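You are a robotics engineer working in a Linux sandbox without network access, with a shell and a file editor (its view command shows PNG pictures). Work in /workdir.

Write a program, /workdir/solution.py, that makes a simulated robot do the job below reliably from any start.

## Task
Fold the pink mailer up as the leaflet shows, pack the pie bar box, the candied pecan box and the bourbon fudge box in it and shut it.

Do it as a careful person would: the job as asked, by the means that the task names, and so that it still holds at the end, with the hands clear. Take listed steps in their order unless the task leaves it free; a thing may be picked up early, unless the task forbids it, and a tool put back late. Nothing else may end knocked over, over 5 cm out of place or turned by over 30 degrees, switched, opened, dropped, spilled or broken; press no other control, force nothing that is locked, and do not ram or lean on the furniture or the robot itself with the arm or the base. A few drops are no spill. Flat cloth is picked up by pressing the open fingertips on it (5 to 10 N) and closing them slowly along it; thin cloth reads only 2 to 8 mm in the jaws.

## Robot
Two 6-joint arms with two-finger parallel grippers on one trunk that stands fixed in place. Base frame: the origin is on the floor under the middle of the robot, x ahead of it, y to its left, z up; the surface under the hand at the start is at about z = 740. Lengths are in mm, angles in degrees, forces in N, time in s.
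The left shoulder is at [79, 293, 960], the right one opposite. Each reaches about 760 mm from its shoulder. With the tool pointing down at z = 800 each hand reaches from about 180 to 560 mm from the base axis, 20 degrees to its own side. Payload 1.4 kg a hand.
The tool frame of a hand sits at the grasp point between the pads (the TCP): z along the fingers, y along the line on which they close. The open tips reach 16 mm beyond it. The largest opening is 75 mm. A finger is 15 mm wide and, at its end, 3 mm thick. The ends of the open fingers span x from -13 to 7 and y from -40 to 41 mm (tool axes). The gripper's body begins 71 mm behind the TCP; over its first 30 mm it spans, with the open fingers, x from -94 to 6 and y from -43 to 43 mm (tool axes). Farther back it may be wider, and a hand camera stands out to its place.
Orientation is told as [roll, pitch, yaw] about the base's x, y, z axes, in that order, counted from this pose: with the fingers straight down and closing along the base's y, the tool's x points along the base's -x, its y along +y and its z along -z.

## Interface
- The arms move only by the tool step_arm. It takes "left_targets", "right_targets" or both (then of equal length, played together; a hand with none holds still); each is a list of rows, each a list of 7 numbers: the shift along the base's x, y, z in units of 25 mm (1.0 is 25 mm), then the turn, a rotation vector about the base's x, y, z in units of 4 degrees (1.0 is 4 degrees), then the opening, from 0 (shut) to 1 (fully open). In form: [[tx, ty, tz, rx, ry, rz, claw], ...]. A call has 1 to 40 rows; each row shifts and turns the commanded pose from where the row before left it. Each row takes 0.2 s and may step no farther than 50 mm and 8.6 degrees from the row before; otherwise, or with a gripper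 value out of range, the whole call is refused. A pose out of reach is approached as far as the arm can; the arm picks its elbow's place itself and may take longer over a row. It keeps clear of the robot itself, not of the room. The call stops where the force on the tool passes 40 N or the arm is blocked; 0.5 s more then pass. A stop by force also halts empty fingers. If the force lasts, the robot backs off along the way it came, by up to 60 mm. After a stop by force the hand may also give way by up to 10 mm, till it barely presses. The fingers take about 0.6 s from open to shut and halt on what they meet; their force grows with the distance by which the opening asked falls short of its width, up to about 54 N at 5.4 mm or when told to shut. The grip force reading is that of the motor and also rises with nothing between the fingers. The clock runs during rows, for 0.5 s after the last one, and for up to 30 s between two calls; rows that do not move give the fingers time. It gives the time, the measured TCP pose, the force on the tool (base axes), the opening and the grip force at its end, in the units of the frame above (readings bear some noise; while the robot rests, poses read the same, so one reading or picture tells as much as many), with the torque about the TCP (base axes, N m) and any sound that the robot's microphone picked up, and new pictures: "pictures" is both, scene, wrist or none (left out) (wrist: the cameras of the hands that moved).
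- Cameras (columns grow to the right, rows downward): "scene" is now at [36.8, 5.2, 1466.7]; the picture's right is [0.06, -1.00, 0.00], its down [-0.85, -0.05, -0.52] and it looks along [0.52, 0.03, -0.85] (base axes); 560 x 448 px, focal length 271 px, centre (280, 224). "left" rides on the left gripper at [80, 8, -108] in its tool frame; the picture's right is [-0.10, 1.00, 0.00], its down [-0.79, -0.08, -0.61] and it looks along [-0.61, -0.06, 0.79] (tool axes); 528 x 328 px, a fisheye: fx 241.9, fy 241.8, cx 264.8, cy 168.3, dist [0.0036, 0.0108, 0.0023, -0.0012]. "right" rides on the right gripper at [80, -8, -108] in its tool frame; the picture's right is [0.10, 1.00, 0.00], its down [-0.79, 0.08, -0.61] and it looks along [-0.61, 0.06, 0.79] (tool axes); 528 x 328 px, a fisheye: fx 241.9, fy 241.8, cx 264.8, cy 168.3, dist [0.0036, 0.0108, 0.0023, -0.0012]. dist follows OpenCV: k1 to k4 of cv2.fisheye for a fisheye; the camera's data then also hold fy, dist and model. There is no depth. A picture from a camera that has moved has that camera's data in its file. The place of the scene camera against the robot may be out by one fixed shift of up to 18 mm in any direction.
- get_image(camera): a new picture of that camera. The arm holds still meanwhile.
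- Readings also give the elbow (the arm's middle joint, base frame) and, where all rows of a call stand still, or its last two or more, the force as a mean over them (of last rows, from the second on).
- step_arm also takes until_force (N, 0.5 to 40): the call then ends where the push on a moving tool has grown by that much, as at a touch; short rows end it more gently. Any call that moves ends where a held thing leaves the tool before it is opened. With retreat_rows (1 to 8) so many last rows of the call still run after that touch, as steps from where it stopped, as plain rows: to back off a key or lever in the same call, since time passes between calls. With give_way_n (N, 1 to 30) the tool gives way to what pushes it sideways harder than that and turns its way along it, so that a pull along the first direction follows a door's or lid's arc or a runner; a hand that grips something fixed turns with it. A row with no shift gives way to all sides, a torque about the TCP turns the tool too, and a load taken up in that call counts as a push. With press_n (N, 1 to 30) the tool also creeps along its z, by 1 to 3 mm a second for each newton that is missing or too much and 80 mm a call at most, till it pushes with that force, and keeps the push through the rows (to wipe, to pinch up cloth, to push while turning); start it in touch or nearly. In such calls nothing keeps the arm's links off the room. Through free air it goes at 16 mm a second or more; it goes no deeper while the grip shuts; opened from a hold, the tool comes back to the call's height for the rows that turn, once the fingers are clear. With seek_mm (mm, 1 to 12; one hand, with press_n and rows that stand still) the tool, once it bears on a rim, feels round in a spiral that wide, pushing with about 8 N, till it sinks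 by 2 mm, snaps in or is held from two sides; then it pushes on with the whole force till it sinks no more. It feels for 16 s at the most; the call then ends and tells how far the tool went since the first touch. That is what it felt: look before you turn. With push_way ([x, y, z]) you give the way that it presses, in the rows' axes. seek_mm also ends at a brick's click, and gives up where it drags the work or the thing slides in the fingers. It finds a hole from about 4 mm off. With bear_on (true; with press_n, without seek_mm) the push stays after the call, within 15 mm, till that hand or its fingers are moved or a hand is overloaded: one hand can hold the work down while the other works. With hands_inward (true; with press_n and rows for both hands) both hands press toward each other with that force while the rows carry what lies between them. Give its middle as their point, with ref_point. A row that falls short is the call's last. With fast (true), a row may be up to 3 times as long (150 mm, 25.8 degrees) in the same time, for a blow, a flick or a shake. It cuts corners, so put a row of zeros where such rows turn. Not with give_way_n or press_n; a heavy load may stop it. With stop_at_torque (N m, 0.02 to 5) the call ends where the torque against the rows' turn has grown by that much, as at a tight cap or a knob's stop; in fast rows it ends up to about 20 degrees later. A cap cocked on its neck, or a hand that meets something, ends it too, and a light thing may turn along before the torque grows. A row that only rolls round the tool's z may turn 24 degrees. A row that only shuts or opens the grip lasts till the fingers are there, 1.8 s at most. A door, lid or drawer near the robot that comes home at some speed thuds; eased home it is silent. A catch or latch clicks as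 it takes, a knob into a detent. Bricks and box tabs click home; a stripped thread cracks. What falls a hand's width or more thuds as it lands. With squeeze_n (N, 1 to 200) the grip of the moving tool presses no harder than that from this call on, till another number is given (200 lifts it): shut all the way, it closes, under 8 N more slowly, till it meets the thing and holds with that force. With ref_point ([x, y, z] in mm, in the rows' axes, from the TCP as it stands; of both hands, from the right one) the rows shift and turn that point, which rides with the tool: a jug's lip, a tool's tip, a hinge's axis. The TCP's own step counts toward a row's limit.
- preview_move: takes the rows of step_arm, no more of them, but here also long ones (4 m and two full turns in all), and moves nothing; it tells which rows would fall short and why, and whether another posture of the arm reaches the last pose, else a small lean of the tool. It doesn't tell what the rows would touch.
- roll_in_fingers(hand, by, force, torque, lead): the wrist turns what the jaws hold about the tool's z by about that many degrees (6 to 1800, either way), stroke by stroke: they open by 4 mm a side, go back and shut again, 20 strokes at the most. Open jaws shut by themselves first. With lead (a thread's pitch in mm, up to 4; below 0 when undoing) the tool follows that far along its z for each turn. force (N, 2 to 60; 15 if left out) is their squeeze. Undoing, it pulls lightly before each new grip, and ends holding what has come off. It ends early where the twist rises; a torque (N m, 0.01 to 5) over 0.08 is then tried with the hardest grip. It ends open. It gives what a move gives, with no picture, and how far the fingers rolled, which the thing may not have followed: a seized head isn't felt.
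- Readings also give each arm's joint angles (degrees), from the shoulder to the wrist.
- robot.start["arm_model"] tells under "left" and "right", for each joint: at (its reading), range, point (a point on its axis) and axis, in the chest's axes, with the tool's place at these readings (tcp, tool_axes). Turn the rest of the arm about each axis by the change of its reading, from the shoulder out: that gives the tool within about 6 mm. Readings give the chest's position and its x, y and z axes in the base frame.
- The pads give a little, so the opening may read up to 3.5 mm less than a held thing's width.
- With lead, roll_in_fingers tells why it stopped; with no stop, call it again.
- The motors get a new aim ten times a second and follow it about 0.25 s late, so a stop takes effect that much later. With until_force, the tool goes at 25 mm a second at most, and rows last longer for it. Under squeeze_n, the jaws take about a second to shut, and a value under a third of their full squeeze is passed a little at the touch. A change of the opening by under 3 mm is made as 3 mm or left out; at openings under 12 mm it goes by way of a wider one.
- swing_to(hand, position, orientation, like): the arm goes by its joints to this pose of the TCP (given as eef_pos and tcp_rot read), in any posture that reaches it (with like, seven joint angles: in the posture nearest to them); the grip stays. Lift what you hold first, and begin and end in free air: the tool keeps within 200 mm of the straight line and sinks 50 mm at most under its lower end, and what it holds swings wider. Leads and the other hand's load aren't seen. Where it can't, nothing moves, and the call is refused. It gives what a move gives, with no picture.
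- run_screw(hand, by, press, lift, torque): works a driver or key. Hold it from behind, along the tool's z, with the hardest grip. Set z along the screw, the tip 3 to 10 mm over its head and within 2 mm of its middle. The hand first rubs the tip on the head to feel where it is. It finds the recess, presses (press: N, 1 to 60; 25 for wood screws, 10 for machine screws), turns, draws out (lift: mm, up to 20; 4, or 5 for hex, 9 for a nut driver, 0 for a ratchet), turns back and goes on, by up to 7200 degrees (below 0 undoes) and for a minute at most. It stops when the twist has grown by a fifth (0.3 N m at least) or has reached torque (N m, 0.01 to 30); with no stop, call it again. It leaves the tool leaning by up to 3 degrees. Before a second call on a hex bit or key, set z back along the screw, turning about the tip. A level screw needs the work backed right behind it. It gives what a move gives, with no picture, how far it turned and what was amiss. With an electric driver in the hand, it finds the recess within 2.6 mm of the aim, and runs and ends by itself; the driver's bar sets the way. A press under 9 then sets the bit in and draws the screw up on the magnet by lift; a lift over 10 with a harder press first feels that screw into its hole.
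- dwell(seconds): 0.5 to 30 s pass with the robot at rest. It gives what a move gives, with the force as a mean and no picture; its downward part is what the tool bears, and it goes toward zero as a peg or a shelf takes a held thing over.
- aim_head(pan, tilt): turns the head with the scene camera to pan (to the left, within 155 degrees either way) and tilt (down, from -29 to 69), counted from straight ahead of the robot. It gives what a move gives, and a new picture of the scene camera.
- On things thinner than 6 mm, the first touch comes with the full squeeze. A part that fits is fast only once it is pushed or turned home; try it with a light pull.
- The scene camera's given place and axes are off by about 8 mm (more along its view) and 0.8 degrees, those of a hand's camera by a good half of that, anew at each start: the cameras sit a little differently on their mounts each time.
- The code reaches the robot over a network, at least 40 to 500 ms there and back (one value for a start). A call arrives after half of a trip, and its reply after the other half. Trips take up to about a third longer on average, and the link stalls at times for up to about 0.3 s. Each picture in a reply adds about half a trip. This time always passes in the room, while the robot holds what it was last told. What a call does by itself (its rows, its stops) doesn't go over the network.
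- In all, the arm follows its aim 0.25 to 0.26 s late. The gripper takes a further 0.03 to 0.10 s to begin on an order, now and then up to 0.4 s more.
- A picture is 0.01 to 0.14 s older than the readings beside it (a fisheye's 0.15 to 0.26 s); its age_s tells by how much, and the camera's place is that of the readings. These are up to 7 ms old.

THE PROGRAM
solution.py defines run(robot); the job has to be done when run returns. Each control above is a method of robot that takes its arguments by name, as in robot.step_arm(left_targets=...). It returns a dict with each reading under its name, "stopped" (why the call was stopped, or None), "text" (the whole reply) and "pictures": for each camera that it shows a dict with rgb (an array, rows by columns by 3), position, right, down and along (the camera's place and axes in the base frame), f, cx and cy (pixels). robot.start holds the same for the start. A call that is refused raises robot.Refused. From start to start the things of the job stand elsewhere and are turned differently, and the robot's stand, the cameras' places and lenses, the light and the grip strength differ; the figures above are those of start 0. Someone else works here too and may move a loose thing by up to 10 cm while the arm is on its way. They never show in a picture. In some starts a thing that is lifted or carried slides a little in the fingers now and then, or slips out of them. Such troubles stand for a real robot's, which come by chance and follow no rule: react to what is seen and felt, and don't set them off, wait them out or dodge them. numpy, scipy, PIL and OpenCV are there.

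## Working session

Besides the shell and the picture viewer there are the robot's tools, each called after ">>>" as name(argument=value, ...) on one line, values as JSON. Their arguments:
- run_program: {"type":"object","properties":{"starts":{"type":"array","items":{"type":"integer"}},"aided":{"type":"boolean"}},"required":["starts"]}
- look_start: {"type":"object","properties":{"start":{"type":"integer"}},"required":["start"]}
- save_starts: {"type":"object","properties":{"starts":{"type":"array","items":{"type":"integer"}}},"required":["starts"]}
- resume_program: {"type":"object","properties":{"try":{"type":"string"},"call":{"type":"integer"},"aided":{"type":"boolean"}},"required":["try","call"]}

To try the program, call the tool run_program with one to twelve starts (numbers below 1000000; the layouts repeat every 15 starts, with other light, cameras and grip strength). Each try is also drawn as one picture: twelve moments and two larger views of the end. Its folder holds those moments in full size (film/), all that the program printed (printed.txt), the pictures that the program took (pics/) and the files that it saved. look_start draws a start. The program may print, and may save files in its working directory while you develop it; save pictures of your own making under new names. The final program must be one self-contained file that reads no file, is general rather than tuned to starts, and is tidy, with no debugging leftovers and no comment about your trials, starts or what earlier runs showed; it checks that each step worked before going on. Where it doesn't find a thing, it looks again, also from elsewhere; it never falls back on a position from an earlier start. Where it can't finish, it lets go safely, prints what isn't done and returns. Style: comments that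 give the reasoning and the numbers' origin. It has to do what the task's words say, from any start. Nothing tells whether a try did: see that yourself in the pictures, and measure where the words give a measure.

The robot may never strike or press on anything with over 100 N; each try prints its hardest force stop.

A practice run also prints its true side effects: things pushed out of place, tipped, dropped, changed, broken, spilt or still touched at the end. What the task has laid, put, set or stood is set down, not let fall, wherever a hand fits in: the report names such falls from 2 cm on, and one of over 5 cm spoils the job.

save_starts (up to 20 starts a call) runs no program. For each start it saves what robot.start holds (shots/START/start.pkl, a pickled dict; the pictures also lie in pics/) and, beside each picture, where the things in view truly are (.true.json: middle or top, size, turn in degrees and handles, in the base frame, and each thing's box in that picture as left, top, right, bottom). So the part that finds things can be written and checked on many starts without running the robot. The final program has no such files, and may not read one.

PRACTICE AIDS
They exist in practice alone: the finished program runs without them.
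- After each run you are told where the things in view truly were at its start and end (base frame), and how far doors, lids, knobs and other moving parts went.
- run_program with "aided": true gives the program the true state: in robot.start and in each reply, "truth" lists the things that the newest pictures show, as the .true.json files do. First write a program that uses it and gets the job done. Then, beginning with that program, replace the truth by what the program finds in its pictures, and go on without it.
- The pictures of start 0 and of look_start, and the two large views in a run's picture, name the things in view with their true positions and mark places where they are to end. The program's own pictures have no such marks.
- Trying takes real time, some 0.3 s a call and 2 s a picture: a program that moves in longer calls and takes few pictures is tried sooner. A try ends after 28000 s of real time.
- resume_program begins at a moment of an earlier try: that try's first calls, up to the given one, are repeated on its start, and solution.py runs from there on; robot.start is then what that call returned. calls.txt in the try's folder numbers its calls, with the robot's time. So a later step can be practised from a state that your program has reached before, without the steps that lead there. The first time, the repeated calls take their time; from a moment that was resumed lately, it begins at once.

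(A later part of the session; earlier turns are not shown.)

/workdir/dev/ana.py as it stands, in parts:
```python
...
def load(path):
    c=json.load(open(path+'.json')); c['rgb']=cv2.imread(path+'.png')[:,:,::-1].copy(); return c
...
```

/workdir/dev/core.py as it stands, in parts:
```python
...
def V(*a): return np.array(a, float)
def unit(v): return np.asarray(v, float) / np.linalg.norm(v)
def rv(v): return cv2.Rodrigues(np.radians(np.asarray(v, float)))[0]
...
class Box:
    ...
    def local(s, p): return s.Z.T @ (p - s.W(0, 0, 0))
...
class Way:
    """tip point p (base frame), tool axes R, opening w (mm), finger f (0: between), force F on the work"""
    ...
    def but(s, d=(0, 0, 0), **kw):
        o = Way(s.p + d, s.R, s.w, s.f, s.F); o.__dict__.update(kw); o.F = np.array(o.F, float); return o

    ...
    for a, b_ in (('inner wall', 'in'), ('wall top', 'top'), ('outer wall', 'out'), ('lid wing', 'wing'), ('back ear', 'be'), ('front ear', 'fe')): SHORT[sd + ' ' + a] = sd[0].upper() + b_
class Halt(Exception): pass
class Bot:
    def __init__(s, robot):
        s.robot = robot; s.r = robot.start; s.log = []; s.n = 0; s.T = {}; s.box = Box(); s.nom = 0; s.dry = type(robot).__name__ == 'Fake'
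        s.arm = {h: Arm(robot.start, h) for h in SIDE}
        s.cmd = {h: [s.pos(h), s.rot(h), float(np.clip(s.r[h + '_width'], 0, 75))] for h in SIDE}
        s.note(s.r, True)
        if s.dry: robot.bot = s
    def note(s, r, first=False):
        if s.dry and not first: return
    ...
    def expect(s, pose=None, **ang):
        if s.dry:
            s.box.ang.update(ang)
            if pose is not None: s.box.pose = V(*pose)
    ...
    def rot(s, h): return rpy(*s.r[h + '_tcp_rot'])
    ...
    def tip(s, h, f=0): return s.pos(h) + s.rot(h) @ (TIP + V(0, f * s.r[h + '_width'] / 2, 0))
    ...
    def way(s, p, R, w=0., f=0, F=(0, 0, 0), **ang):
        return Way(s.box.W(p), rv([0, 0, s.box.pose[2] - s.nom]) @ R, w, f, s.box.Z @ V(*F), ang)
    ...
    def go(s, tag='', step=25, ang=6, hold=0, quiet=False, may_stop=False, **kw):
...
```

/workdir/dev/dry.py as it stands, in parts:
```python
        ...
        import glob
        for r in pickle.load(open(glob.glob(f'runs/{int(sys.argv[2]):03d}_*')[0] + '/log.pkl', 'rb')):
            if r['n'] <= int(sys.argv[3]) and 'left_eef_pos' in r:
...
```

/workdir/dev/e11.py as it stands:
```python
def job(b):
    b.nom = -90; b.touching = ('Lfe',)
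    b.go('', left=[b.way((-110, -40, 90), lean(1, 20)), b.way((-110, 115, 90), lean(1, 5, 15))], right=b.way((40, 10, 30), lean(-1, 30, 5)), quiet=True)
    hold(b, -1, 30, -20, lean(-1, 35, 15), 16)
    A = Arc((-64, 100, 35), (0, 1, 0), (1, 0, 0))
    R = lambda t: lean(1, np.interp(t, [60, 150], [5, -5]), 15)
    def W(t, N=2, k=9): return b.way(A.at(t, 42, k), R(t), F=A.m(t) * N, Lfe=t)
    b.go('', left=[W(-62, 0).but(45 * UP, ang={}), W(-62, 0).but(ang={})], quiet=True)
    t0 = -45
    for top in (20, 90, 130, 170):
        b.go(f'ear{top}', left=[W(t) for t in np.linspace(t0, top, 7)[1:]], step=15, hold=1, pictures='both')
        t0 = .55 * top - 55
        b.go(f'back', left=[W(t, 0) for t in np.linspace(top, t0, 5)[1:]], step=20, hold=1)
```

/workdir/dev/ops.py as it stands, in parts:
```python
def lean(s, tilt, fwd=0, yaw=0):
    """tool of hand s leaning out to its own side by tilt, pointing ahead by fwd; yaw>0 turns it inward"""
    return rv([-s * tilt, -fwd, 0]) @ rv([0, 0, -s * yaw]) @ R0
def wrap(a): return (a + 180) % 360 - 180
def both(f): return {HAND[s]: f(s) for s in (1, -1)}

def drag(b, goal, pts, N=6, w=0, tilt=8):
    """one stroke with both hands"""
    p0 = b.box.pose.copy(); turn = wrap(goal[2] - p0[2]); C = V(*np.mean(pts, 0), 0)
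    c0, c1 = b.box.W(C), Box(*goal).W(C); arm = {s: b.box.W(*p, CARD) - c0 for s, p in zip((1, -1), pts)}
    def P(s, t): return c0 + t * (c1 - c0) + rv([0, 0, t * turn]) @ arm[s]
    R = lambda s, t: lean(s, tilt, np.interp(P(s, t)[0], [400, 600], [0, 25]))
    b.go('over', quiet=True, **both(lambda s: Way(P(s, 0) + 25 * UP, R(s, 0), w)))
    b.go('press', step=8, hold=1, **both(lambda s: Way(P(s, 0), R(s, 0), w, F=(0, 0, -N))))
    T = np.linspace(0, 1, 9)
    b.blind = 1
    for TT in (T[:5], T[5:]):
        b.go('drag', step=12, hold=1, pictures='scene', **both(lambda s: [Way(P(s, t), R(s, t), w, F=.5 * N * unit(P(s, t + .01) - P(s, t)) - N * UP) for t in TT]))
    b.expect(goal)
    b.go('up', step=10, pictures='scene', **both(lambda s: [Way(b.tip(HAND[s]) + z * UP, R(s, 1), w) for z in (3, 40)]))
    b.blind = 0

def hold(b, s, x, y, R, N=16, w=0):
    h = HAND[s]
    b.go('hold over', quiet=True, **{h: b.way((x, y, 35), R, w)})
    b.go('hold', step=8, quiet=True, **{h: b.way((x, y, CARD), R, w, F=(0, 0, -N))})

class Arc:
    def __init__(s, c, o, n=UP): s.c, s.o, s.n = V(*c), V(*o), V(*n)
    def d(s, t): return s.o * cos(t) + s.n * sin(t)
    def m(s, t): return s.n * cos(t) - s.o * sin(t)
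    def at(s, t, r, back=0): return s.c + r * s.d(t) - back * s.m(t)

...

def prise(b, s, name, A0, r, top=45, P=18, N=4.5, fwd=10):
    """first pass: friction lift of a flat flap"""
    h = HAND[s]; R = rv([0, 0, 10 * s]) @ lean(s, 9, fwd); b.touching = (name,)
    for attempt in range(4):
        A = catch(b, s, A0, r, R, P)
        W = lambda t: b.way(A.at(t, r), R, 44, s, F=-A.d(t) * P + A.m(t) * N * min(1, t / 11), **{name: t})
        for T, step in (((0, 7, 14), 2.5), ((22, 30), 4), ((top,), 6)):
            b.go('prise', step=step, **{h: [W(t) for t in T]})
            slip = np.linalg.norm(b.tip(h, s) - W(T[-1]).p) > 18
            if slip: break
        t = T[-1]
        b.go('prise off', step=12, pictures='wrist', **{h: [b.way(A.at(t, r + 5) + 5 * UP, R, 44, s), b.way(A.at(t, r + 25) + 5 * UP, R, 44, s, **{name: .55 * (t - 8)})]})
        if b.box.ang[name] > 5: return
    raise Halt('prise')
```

>>> resume_program(try="022_start10", call=33, aided=true)

```text
start 10: the program ran to its end; ended at 93 s after 3 calls; force stops 1, the hardest at 50 N; side effects: pie box is still touched; picture: runs/023_start10/film.png
truly, at the start (base frame, mm): pink mailer middle [403.0, 2.0, 741.0], turned -95.0 degrees; pie bar box middle [452.0, 451.0, 750.0], turned -39.0 degrees; pink mailer inside top [407.0, 2.0, 743.0], turned -95.0 degrees; candied pecan box middle [526.0, 282.0, 750.0], turned -170.0 degrees; bourbon fudge box middle [488.0, -385.0, 750.0], turned -78.0 degrees; pink mailer left front ear middle [320.0, 139.0, 741.0], turned to -0.0 degrees (shut 90.0, open 0.0); pink mailer left inner wall middle [421.0, 206.0, 741.0], turned to 0.0 degrees (shut 90.0, open 0.0); pink mailer left wall top middle [418.0, 171.0, 741.0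], turned to 0.0 degrees (shut 90.0, open 0.0); pink mailer left outer wall middle [415.0, 137.0, 741.0], turned to 0.0 degrees (shut 90.0, open 0.0); pink mailer right front ear middle [297.0, -117.0, 741.0], turned to -0.0 degrees (shut 90.0, open 0.0); pink mailer front wall middle [308.0, 11.0, 741.0], turned to 0.0 degrees (shut 90.0, open 0.0); pink mailer left back ear middle [508.0, 122.0, 741.0], turned to 0.0 degrees (shut 90.0, open 0.0); pink mailer right outer wall middle [390.0, -132.0, 741.0], turned to 0.0 degrees (shut 90.0, open 0.0); pink mailer right wall top middle [387.0, -167.0, 741.0], turned to 0.0 degrees (shut 90.0, open 0.0); pink mailer right inner wall middle [384.0, -201.0, 741.0], turned to 0.0 degrees (shut 90.0, open 0.0); pink mailer back wall middle [498.0, -7.0, 741.0], turned to -0.0 degrees (shut 90.0, open 0.0)
truly, at the end (base frame, mm): pink mailer middle [387.0, 38.0, 741.0], turned -167.0 degrees; pie bar box middle [452.0, 451.0, 750.0], turned -39.0 degrees; pink mailer inside top [388.0, 34.0, 743.0], turned -167.0 degrees; candied pecan box middle [526.0, 282.0, 750.0], turned -170.0 degrees; bourbon fudge box middle [488.0, -385.0, 750.0], turned -78.0 degrees; pink mailer back wall middle [409.0, -56.0, 741.0], turned to 0.0 degrees (shut 90.0, open 0.0); pink mailer left front ear middle [486.0, 149.0, 769.0], turned to -41.7 degrees (shut 90.0, open 0.0); pink mailer right back ear middle [283.0, -83.0, 742.0], turned to 0.2 degrees (shut 90.0, open 0.0); pink mailer right outer wall middle [256.0, 8.0, 742.0], turned to 0.1 degrees (shut 90.0, open 0.0); pink mailer front wall middle [372.0, 104.0, 773.0], turned to 82.6 degrees (shut 90.0, open 0.0); pink mailer lid middle [429.0, -147.0, 742.0], turned to -0.0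 degrees (shut 90.0, open 0.0); pink mailer left outer wall middle [519.0, 68.0, 742.0], turned to 0.1 degrees (shut 90.0, open 0.0); pink mailer right wall top middle [222.0, 0.0, 742.0], turned to -0.0 degrees (shut 90.0, open 0.0); pink mailer right lid wing middle [317.0, -174.0, 742.0], turned to 0.0 degrees (shut 90.0, open 0.0); pink mailer left wall top middle [553.0, 75.0, 742.0], turned to 0.0 degrees (shut 90.0, open 0.0); pink mailer left back ear middle [534.0, -26.0, 742.0], turned to 0.1 degrees (shut 90.0, open 0.0)
truly, parts that move: pink mailer left front ear turns from 90 (shut) to 0 (open) degrees: -0 at the start, -78.9 to -0 on the way, -41.7 at the end; pink mailer left inner wall turns from 90 (shut) to 0 (open) degrees: 0 at the start, 0 to 0 on the way, 0 at the end; pink mailer left wall top turns from 90 (shut) to 0 (open) degrees: 0 at the start, 0 to 0 on the way, 0 at the end; pink mailer left outer wall turns from 90 (shut) to 0 (open) degrees: 0 at the start, 0 to 0.9 on the way, 0.1 at the end; pink mailer right front ear turns from 90 (shut) to 0 (open) degrees: -0 at the start, -78.9 to 0.1 on the way, -44.4 at the end; pink mailer front wall turns from 90 (shut) to 0 (open) degrees: 0 at the start, 0 to 161.9 on the way, 82.6 at the end; pink mailer left back ear turns from 90 (shut) to 0 (open) degrees: 0 at the start, 0 to 0.1 on the way, 0.1 at the end; pink mailer right outer wall turns from 90 (shut) to 0 (open) degrees: 0 at the start, 0 to 0.8 on the way, 0.1 at the end
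3 hold r[45,-25,8]F[1,-1,6] M387,38,-77 Lfe=-42 fw=83 stopped in row 7 (right hand): the force on the tool passed its limit at 50 N (the readings are from after the stop); the commande
HALT hold
```

```bash
cd /workdir && python3 - <<'E'
s=open('dev/ops.py').read()
a=s.index('def hold'); z=s.index('class Arc')
s=s[:a]+'''def hold(b, s, x, y, R, N=16, w=0):
    h = HAND[s]
    b.go('hold over', quiet=True, **{h: b.way((x, y, 25), R, w)})
    b.go('hold touch', step=10, hold=1, quiet=True, **{h: b.way((x, y, CARD), R, w, F=(0, 0, -3))})
    p = b.box.local(b.tip(h))
    b.go('hold', step=8, **{h: b.way((p[0], p[1], CARD), R, w, F=(0, 0, -N))})

'''+s[z:]
open('dev/ops.py','w').write(s)
E
sed -i "s/left=\[b.way((-110, -40, 90), lean(1, 20))/left=[b.here('left').but(45 * UP), b.way((-110, -40, 110), lean(1, 20))/" dev/e11.py; ./mk e11 10 22 27 | head -2
```

```text
  ! 6 ear20 l finger-Lfe 0@4 /8
  ! 7 back l finger-Lfe 0@0 /5
```

>>> resume_program(try="022_start10", call=33, aided=true)

```text
start 10: the program ran to its end; ended at 92 s after 3 calls; force stops 1, the hardest at 40 N; side effects: pie box is still touched; picture: runs/024_start10/film.png
truly, at the start (base frame, mm): pink mailer middle [403.0, 2.0, 741.0], turned -95.0 degrees; pie bar box middle [452.0, 451.0, 750.0], turned -39.0 degrees; pink mailer inside top [407.0, 2.0, 743.0], turned -95.0 degrees; candied pecan box middle [526.0, 282.0, 750.0], turned -170.0 degrees; bourbon fudge box middle [488.0, -385.0, 750.0], turned -78.0 degrees; pink mailer left front ear middle [320.0, 139.0, 741.0], turned to -0.0 degrees (shut 90.0, open 0.0); pink mailer left inner wall middle [421.0, 206.0, 741.0], turned to 0.0 degrees (shut 90.0, open 0.0); pink mailer left wall top middle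 [418.0, 171.0, 741.0], turned to 0.0 degrees (shut 90.0, open 0.0); pink mailer left outer wall middle [415.0, 137.0, 741.0], turned to 0.0 degrees (shut 90.0, open 0.0); pink mailer right front ear middle [297.0, -117.0, 741.0], turned to -0.0 degrees (shut 90.0, open 0.0); pink mailer front wall middle [308.0, 11.0, 741.0], turned to 0.0 degrees (shut 90.0, open 0.0); pink mailer left back ear middle [508.0, 122.0, 741.0], turned to 0.0 degrees (shut 90.0, open 0.0); pink mailer right outer wall middle [390.0, -132.0, 741.0], turned to 0.0 degrees (shut 90.0, open 0.0); pink mailer right wall top middle [387.0, -167.0, 741.0], turned to 0.0 degrees (shut 90.0, open 0.0); pink mailer right inner wall middle [384.0, -201.0, 741.0], turned to 0.0 degrees (shut 90.0, open 0.0); pink mailer back wall middle [498.0, -7.0, 741.0], turned to -0.0 degrees (shut 90.0, open 0.0)
truly, at the end (base frame, mm): pink mailer middle [379.0, 48.0, 741.0], turned -168.0 degrees; pie bar box middle [452.0, 451.0, 750.0], turned -39.0 degrees; pink mailer inside top [379.0, 44.0, 743.0], turned -168.0 degrees; candied pecan box middle [526.0, 282.0, 750.0], turned -170.0 degrees; bourbon fudge box middle [488.0, -385.0, 750.0], turned -78.0 degrees; pink mailer back wall middle [399.0, -45.0, 742.0], turned to 0.0 degrees (shut 90.0, open 0.0); pink mailer left front ear middle [478.0, 157.0, 771.0], turned to -44.4 degrees (shut 90.0, open 0.0); pink mailer lid middle [419.0, -137.0, 742.0], turned to -0.0 degrees (shut 90.0, open 0.0); pink mailer front wall middle [365.0, 111.0, 773.0], turned to 89.3 degrees (shut 90.0, open 0.0); pink mailer right back ear middle [273.0, -72.0, 742.0], turned to 0.1 degrees (shut 90.0, open 0.0); pink mailer left back ear middle [524.0, -16.0,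 742.0], turned to 0.1 degrees (shut 90.0, open 0.0); pink mailer left outer wall middle [510.0, 77.0, 742.0], turned to 0.1 degrees (shut 90.0, open 0.0); pink mailer right outer wall middle [247.0, 19.0, 742.0], turned to 0.1 degrees (shut 90.0, open 0.0); pink mailer left wall top middle [544.0, 85.0, 742.0], turned to 0.0 degrees (shut 90.0, open 0.0); pink mailer left inner wall middle [578.0, 92.0, 742.0], turned to 0.0 degrees (shut 90.0, open 0.0); pink mailer right lid wing middle [307.0, -163.0, 742.0], turned to 0.1 degrees (shut 90.0, open 0.0)
truly, parts that move: pink mailer left front ear turns from 90 (shut) to 0 (open) degrees: -0 at the start, -44.4 to -0 on the way, -44.4 at the end; pink mailer left inner wall turns from 90 (shut) to 0 (open) degrees: 0 at the start, 0 to 0 on the way, 0 at the end; pink mailer left wall top turns from 90 (shut) to 0 (open) degrees: 0 at the start, 0 to 0 on the way, 0 at the end; pink mailer left outer wall turns from 90 (shut) to 0 (open) degrees: 0 at the start, 0 to 0.1 on the way, 0.1 at the end; pink mailer right front ear turns from 90 (shut) to 0 (open) degrees: -0 at the start, -44.4 to -0 on the way, -44.4 at the end; pink mailer front wall turns from 90 (shut) to 0 (open) degrees: 0 at the start, 0 to 89.3 on the way, 89.3 at the end; pink mailer left back ear turns from 90 (shut) to 0 (open) degrees: 0 at the start, 0 to 0.1 on the way, 0.1 at the end; pink mailer right outer wall turns from 90 (shut) to 0 (open) degrees: 0 at the start, 0 to 0.1 on the way, 0.1 at the end
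3 hold touch r[49,2,11]F[-2,-2,3] M379,48,-78 Lfe=-44 fw=89 stopped in row 4 (right hand): the force on the tool passed its limit at 40 N (the readings are from after the stop); the commande
HALT hold touch
```

```bash
cd /workdir && python3 - <<'E'
s=open('dev/core.py').read()
s=s.replace("        if s.dry: robot.bot = s\n","""        if RESUME:
            s.n = RESUME['n']
            if not s.dry: s.cmd = {h: [V(*c[0]), np.array(c[1]), c[2]] for h, c in RESUME['cmd'].items()}
            s.box.ang.update(RESUME['ang']); s.box.pose = V(*RESUME['pose']); s.T.update(RESUME['T'])
        if s.dry: robot.bot = s
""").replace("class Halt(Exception): pass","RESUME = None\nclass Halt(Exception): pass")
open('dev/core.py','w').write(s)
open('dev/res.py','w').write('''# prints the RESUME literal for RUN CALL
import sys, glob, pickle, numpy as np
ns = {}; exec(open('dev/core.py').read(), ns)
L = pickle.load(open(glob.glob(f'runs/{int(sys.argv[1]):03d}_*')[0] + '/log.pkl', 'rb'))
T = {}; R = {'ang': {}}
for l in open(glob.glob(f'runs/{int(sys.argv[1]):03d}_*')[0] + '/solution.py'):
    if l.startswith('RESUME = {'): R = eval(l[9:]); T = R['T']
for r in L:
    if r['n'] > int(sys.argv[2]): break
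    for t in r.get('truth', []):
        if t['name'] == 'pink mailer': R['pose'] = [*t['centre'][:2], (t['yaw'] + 270) % 360 - 180]
        elif 'now' in t: R['ang'][ns['SHORT'][t['name'][12:]]] = t['now']
        elif not t['name'].startswith('pink'): T[t['name']] = t
    if 'cmd' in r: R['cmd'] = {h: [np.array(c[0]).tolist(), np.array(c[1]).tolist(), float(c[2])] for h, c in r['cmd'].items()}
R['n'] = int(sys.argv[2]); R['T'] = T
print('RESUME =', R)
''')
import pickle,glob
f=glob.glob('runs/022*')[0]+'/log.pkl'; L=pickle.load(open(f,'rb'))
for r in L: r['n']+=6
pickle.dump(L,open(f,'wb'))
E
cat > mk <<'E'
#!/bin/bash
# mk eN START [RUN CALL]
cd /workdir; f=$1; shift; cat dev/core.py dev/ops.py dev/$f.py > solution.py
[ -n "$3" ] && python3 dev/res.py $2 $3 >> solution.py
python3 dev/dry.py "$@" 2>&1 | grep -vE '^[0-9]+ ' | cut -c1-240
E
./mk e11 10 22 33 | head -2; tail -c 300 solution.py
```

```text
  ! 39 ear20 l finger-Lfe 0@4 /8
  ! 40 back l finger-Lfe 0@0 /5
pecan box', 'centre': [526.0, 282.0, 750.0], 'size': [46.0, 90.0, 20.0], 'yaw': -170.0, 'tilt': 0, 'foot_top_z': [740.0, 760.0]}, 'bourbon fudge box': {'name': 'bourbon fudge box', 'centre': [488.0, -385.0, 750.0], 'size': [46.0, 90.0, 20.0], 'yaw': -78.0, 'tilt': 0, 'foot_top_z': [740.0, 760.0]}}}
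```

>>> resume_program(try="022_start10", call=33, aided=true)

```text
start 10: the program ran to its end; ended at 116 s after 13 calls; force stops 0; side effects: pie box is still touched; pie box left front ear is still touched; picture: runs/025_start10/film.png
truly, at the start (base frame, mm): pink mailer middle [403.0, 2.0, 741.0], turned -95.0 degrees; pie bar box middle [452.0, 451.0, 750.0], turned -39.0 degrees; pink mailer inside top [407.0, 2.0, 743.0], turned -95.0 degrees; candied pecan box middle [526.0, 282.0, 750.0], turned -170.0 degrees; bourbon fudge box middle [488.0, -385.0, 750.0], turned -78.0 degrees; pink mailer left front ear middle [320.0, 139.0, 741.0], turned to -0.0 degrees (shut 90.0, open 0.0); pink mailer left inner wall middle [421.0, 206.0, 741.0], turned to 0.0 degrees (shut 90.0, open 0.0); pink mailer left wall top middle [418.0, 171.0, 741.0], turned to 0.0 degrees (shut 90.0, open 0.0); pink mailer left outer wall middle [415.0, 137.0, 741.0], turned to 0.0 degrees (shut 90.0, open 0.0); pink mailer right front ear middle [297.0, -117.0, 741.0], turned to -0.0 degrees (shut 90.0, open 0.0); pink mailer front wall middle [308.0, 11.0, 741.0], turned to 0.0 degrees (shut 90.0, open 0.0); pink mailer left back ear middle [508.0, 122.0, 741.0], turned to 0.0 degrees (shut 90.0, open 0.0); pink mailer right outer wall middle [390.0, -132.0, 741.0], turned to 0.0 degrees (shut 90.0, open 0.0); pink mailer right wall top middle [387.0, -167.0, 741.0], turned to 0.0 degrees (shut 90.0, open 0.0); pink mailer right inner wall middle [384.0, -201.0, 741.0], turned to 0.0 degrees (shut 90.0, open 0.0); pink mailer back wall middle [498.0, -7.0, 741.0], turned to -0.0 degrees (shut 90.0, open 0.0)
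truly, at the end (base frame, mm): pink mailer middle [376.0, 37.0, 741.0], turned -165.0 degrees; pie bar box middle [452.0, 451.0, 750.0], turned -39.0 degrees; pink mailer inside top [377.0, 33.0, 743.0], turned -165.0 degrees; candied pecan box middle [526.0, 282.0, 750.0], turned -170.0 degrees; pink mailer left front ear middle [485.0, 121.0, 771.0], turned to 15.6 degrees (shut 90.0, open 0.0); pink mailer back wall middle [401.0, -55.0, 742.0], turned to 0.0 degrees (shut 90.0, open 0.0); pink mailer left outer wall middle [506.0, 72.0, 741.0], turned to -0.0 degrees (shut 90.0, open 0.0); pink mailer left wall top middle [540.0, 81.0, 742.0], turned to 1.3 degrees (shut 90.0, open 0.0); pink mailer left inner wall middle [573.0, 90.0, 743.0], turned to 0.4 degrees (shut 90.0, open 0.0); pink mailer front wall middle [360.0, 95.0, 773.0], turned to 97.1 degrees (shut 90.0, open 0.0); pink mailer right back ear middle [276.0, -87.0, 742.0], turned to 1.4 degrees (shut 90.0, open 0.0); pink mailer right outer wall middle [245.0, 2.0, 742.0], turned to 0.8 degrees (shut 90.0, open 0.0); pink mailer lid middle [425.0, -146.0, 742.0], turned to -0.0 degrees (shut 90.0, open 0.0); pink mailer right wall top middle [212.0, -7.0, 742.0], turned to -0.0 degrees (shut 90.0, open 0.0); pink mailer left back ear middle [524.0, -21.0, 742.0], turned to 0.1 degrees (shut 90.0, open 0.0); pink mailer right front ear middle [239.0, 83.0, 774.0], turned to -44.2 degrees (shut 90.0, open 0.0)
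truly, parts that move: pink mailer left front ear turns from 90 (shut) to 0 (open) degrees: -0 at the start, -44.4 to 17.8 on the way, 15.6 at the end; pink mailer left inner wall turns from 90 (shut) to 0 (open) degrees: 0 at the start, 0 to 0.4 on the way, 0.4 at the end; pink mailer left wall top turns from 90 (shut) to 0 (open) degrees: 0 at the start, 0 to 5.1 on the way, 1.3 at the end; pink mailer left outer wall turns from 90 (shut) to 0 (open) degrees: 0 at the start, -6.8 to 0.1 on the way, -0 at the end; pink mailer right front ear turns from 90 (shut) to 0 (open) degrees: -0 at the start, -44.4 to -0 on the way, -44.2 at the end; pink mailer front wall turns from 90 (shut) to 0 (open) degrees: 0 at the start, 0 to 114.4 on the way, 97.1 at the end; pink mailer left back ear turns from 90 (shut) to 0 (open) degrees: 0 at the start, 0 to 0.1 on the way, 0.1 at the end; pink mailer right outer wall turns from 90 (shut) to 0 (open) degrees: 0 at the start, 0 to 1.8 on the way, 0.8 at the end
37 hold r[34,-23,5]F[0,-1,18] M389,37,-77 Lfe=-44 Rfe=-44 fw=89
39 ear20 l[-51,143,39]F[-3,3,0] M389,37,-77 Lfe=11 Rfe=-44 fw=96
40 back l[-99,124,36]F[3,-2,-1] M389,37,-77 Lfe=-5 Rfe=-44 fw=96
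41 ear90 l[-38,130,40]F[5,10,2] M389,37,-77,t1 Lfe=18 Lout=-5 Ltop=4 Rfe=-44 fw=109
42 back l[-78,142,36]F[4,-2,-0] M389,37,-77 Lfe=3 Rfe=-44 fw=96
43 ear130 l[-43,107,42]F[9,5,5] M388,37,-77,t2 Lfe=18 Lout=-7 Ltop=5 Rbe=2 Rfe=-44 Rout=2 fw=114
44 back l[-61,142,36]F[-1,0,-1] M388,37,-77 Lfe=5 Rfe=-44 fw=96
45 ear170 l[-47,106,43]F[11,2,3] M376,37,-75,t1 Lfe=16 Lout=-5 Ltop=4 Rfe=-44 Rout=2 fw=112
46 back l[-52,135,37]F[-4,2,0] M376,37,-75 Lfe=16 Rfe=-44 fw=97
```

```bash
cd /workdir
python3 - <<'E'
s=open('dev/ops.py').read()
a=s.index('def drag'); z=s.index('def hold')
s=s[:a]+'''EDGE = 275
SPOTS = [(x, s * y) for x, y in ((-92, 128), (92, 128), (207, 120), (280, 45), (0, 205), (0, 135), (-95, 55), (190, 45)) for s in (1, -1)]
def drag_tool(s, p): return lean(s, 8 + max(0, 100 - s * p[1]) / 8, np.interp(p[0], [400, 600], [0, 25]))
def plan_stroke(b, goal):
    p0 = b.box.pose; C = V(50, 0, 0); c0, c1 = b.box.W(C), Box(*goal).W(C); full = wrap(goal[2] - p0[2]) * 1.12
    T = np.linspace(0, 1, 9); best = (-1e9,)
    for turn in {np.clip(full, -m, m) for m in (75, 55, 35, 15)}:
        path = np.array([[c0 + t * (c1 - c0) + rv([0, 0, t * turn]) @ (b.box.W(*p, CARD) - c0) for t in T] for p in SPOTS])
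        ok = {s: (path[..., 0].min(1) > max(EDGE + 10, 280)) & (np.linalg.norm(path[..., :2] - (60, s * 300), axis=2).max(1) < 560) & (path[..., 0].max(1) < 580) for s in (1, -1)}
        for i in np.flatnonzero(ok[1]):
            for j in np.flatnonzero(ok[-1]):
                d = path[i] - path[j]; span = np.linalg.norm(d[0])
                score = abs(turn) + min(span, 400) / 3 + d[:, 1].min() / 20
                if d[:, 1].min() > 160 and score > best[0]: best = (score, {1: path[i], -1: path[j]}, turn)
    return best[1], (*(c1 - rv([0, 0, p0[2] + best[2] / 1.12]) @ C)[:2], p0[2] + best[2] / 1.12)
def drag(b, goal, N=6):
    for stroke in range(7):
        if np.linalg.norm(b.box.pose[:2] - goal[:2]) < 18 and abs(wrap(b.box.pose[2] - goal[2])) < 5: return
        P, end = plan_stroke(b, goal)
        W = lambda s, k, F=(0, 0, 0): Way(P[s][k], drag_tool(s, P[s][k]), F=F)
        b.go('over', quiet=True, **both(lambda s: [W(s, 0).but(25 * UP)]))
        b.go('press', step=10, hold=1, quiet=True, **both(lambda s: W(s, 0, -N * UP)))
        b.blind = 1
        b.go('drag', step=14, hold=1, quiet=True, **both(lambda s: [W(s, k, N * (.5 * unit(P[s][k] - P[s][k - 1]) - UP)) for k in range(1, 9)]))
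        b.expect(end)
        b.go('up', step=12, pictures='scene', **both(lambda s: [Way(b.tip(HAND[s]) + z * UP, W(s, 8).R) for z in (3, 35)]))
        b.blind = 0
    raise Halt('drag')

'''+s[z:]
s=s.replace("def prise(b, s, name, A0, r, top=45, P=18, N=4.5, fwd=10):","def prise(b, s, name, A0, r, top=45, P=18, N=4.5, fwd=10, k=1):")
s=s.replace("(((0, 7, 14), 2.5), ((22, 30), 4), ((top,), 6))","(((0, 7, 14), 2.5 * k), ((22, 30), 4 * k), ((top,), 6 * k))")
s=s.replace("if b.box.ang[name] > 5: return","if b.box.ang[name] + b.box.ang['lid'] * (name == 'bw') > 5: return")
s+='''
def via(b, s, *ways, **kw): b.go('via', quiet=True, **{HAND[s]: list(ways)}, **kw)
def rise(b, s, dz=40): return Way(b.tip(HAND[s]) + dz * UP, b.rot(HAND[s]), b.cmd[HAND[s]][2])
def unload(b, s): return Way(b.tip(HAND[s]) + 3 * UP, b.rot(HAND[s]), b.cmd[HAND[s]][2])

def prise_front(b):
    b.go('', quiet=True, left=b.way((-140, -35, 40), lean(1, 10, 10), 44, 1), right=b.way((10, 0, 40), lean(-1, 30, 5)))
    hold(b, -1, 10, -5, lean(-1, 30, 5), 20)
    prise(b, 1, 'fw', Arc((-64, -35, 0), (-1, 0, 0)), 63)
    via(b, -1, unload(b, -1), rise(b, -1))

def fold_back(b):
    RH = lean(1, 42, 8)
    b.go('', quiet=True, right=b.way((320, 0, 40), lean(-1, 10, 10), 44, -1), left=b.way((-10, 0, 50), RH))
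    hold(b, 1, -5, 0, RH, 16)
    prise(b, -1, 'bw', Arc((64, 0, 0), (1, 0, 0)), 244, top=42, P=9, N=1.4, k=2.5)
    b.touching = ('tuck', 'lid', 'bw')
    A = Arc((64, -15, 1), (1, 0, 0))
    R = lambda t: rv([0, 0, np.interp(t, [90, 130], [-18, 0])]) @ lean(-1, np.interp(t, [10, 60, 80, 150], [60, 70, 62, 15]), np.interp(t, [90, 150], [0, 12]))
    def W(t, N=1): r = np.interp(t, [58, 82], [220, 88]); return b.way(A.at(t, r, 4), R(t), F=N * (A.m(t) * 300 / r - A.d(t) * np.interp(t, [105, 125, 150], [0, 1.5, 1])), bw=t)
    via(b, -1, b.way((345, -15, 90), R(0)), b.way((335, -15, 14), R(0)), b.way((283, -15, 14), R(0)))
    for T in ((12, 24, 36, 47, 58), (64, 70, 76, 82), (94, 106, 117, 128)):
        b.go(f'crank{T[-1]}', right=[W(t) for t in T], step=14, hold=1, pictures='both')
    via(b, 1, unload(b, 1), b.way((-120, 0, 100), RH), b.way((-200, 0, 120), lean(1, 30, 5)), pictures='scene')
    b.go(f'crank', right=[W(t) for t in (136, 144, 152)], step=10, hold=2, pictures='both')
    b.go(f'back', right=[W(t, 0) for t in (140, 125, 110, 95, 82)] + [W(82, 0).but(b.box.Z @ V(40, 0, 0))], step=15, hold=1, pictures='both')

def fold_front(b):
    RH = lean(-1, 2, 28)
    via(b, -1, b.way((170, -100, 150), lean(-1, 20, 20)), b.way((150, -150, 230), lean(-1, 10, 20)), b.way((20, -120, 200), RH), b.way((15, -65, 80), RH))
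    hold(b, -1, 15, -65, RH, 16)
    b.touching = ('fw',); Y = 50
    A = Arc((-64, Y, 1), (-1, 0, 0))
    R = lambda t: lean(1, np.interp(t, [30, 90, 150], [52, 32, 25]), 12)
    def W(t, N=1): return b.way(A.at(t, 45, 2), R(t), 24, 1, F=A.m(t) * 6 * N, fw=t)
    via(b, 1, b.way((-150, Y, 40), R(0), 24, 1), b.way((-142, Y, 3), R(0), 24, 1), b.way((-116, Y, 3), R(0), 24, 1))
    b.go(f'crank', left=[W(t) for t in np.linspace(20, 152, 9)], step=12, hold=2, pictures='both')
    b.go(f'back', left=[W(t, 0) for t in (140, 120, 100, 80)] + [W(80, 0).but(45 * UP)], step=15, hold=1, pictures='both')
'''
open('dev/ops.py','w').write(s)
E
cat > dev/e12.py <<'E'
def job(b):
    b.go('aside', left=Way((330, 280, 880), lean(1, 15)), right=Way((330, -280, 880), lean(-1, 15)), pictures='scene')
    drag(b, V(400, 30, -90)); b.nom = -90
    prise_front(b); fold_back(b); fold_front(b)
E
./mk e12 10
```

```text
  ! 29 prise r tip-tuck 0@3 /11
  ! 30 prise r tip-tuck 0@6 /8
  ! 31 prise r tip-tuck 0@0 /4
  ! 34 crank58 r finger-tuck 0@7 /18
  ! 36 crank128 l wrist-tuck 1@7 /9
  ! 37 via l wrist-tuck 1@0 /11
  ! 40 via r PLATE 18@23 /24
  ! 41 hold over r PLATE 15@0 /3
  ! 42 hold touch r PLATE 15@0 /4
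  ! 45 crank l finger-fw 0@2 /20
time 106
```

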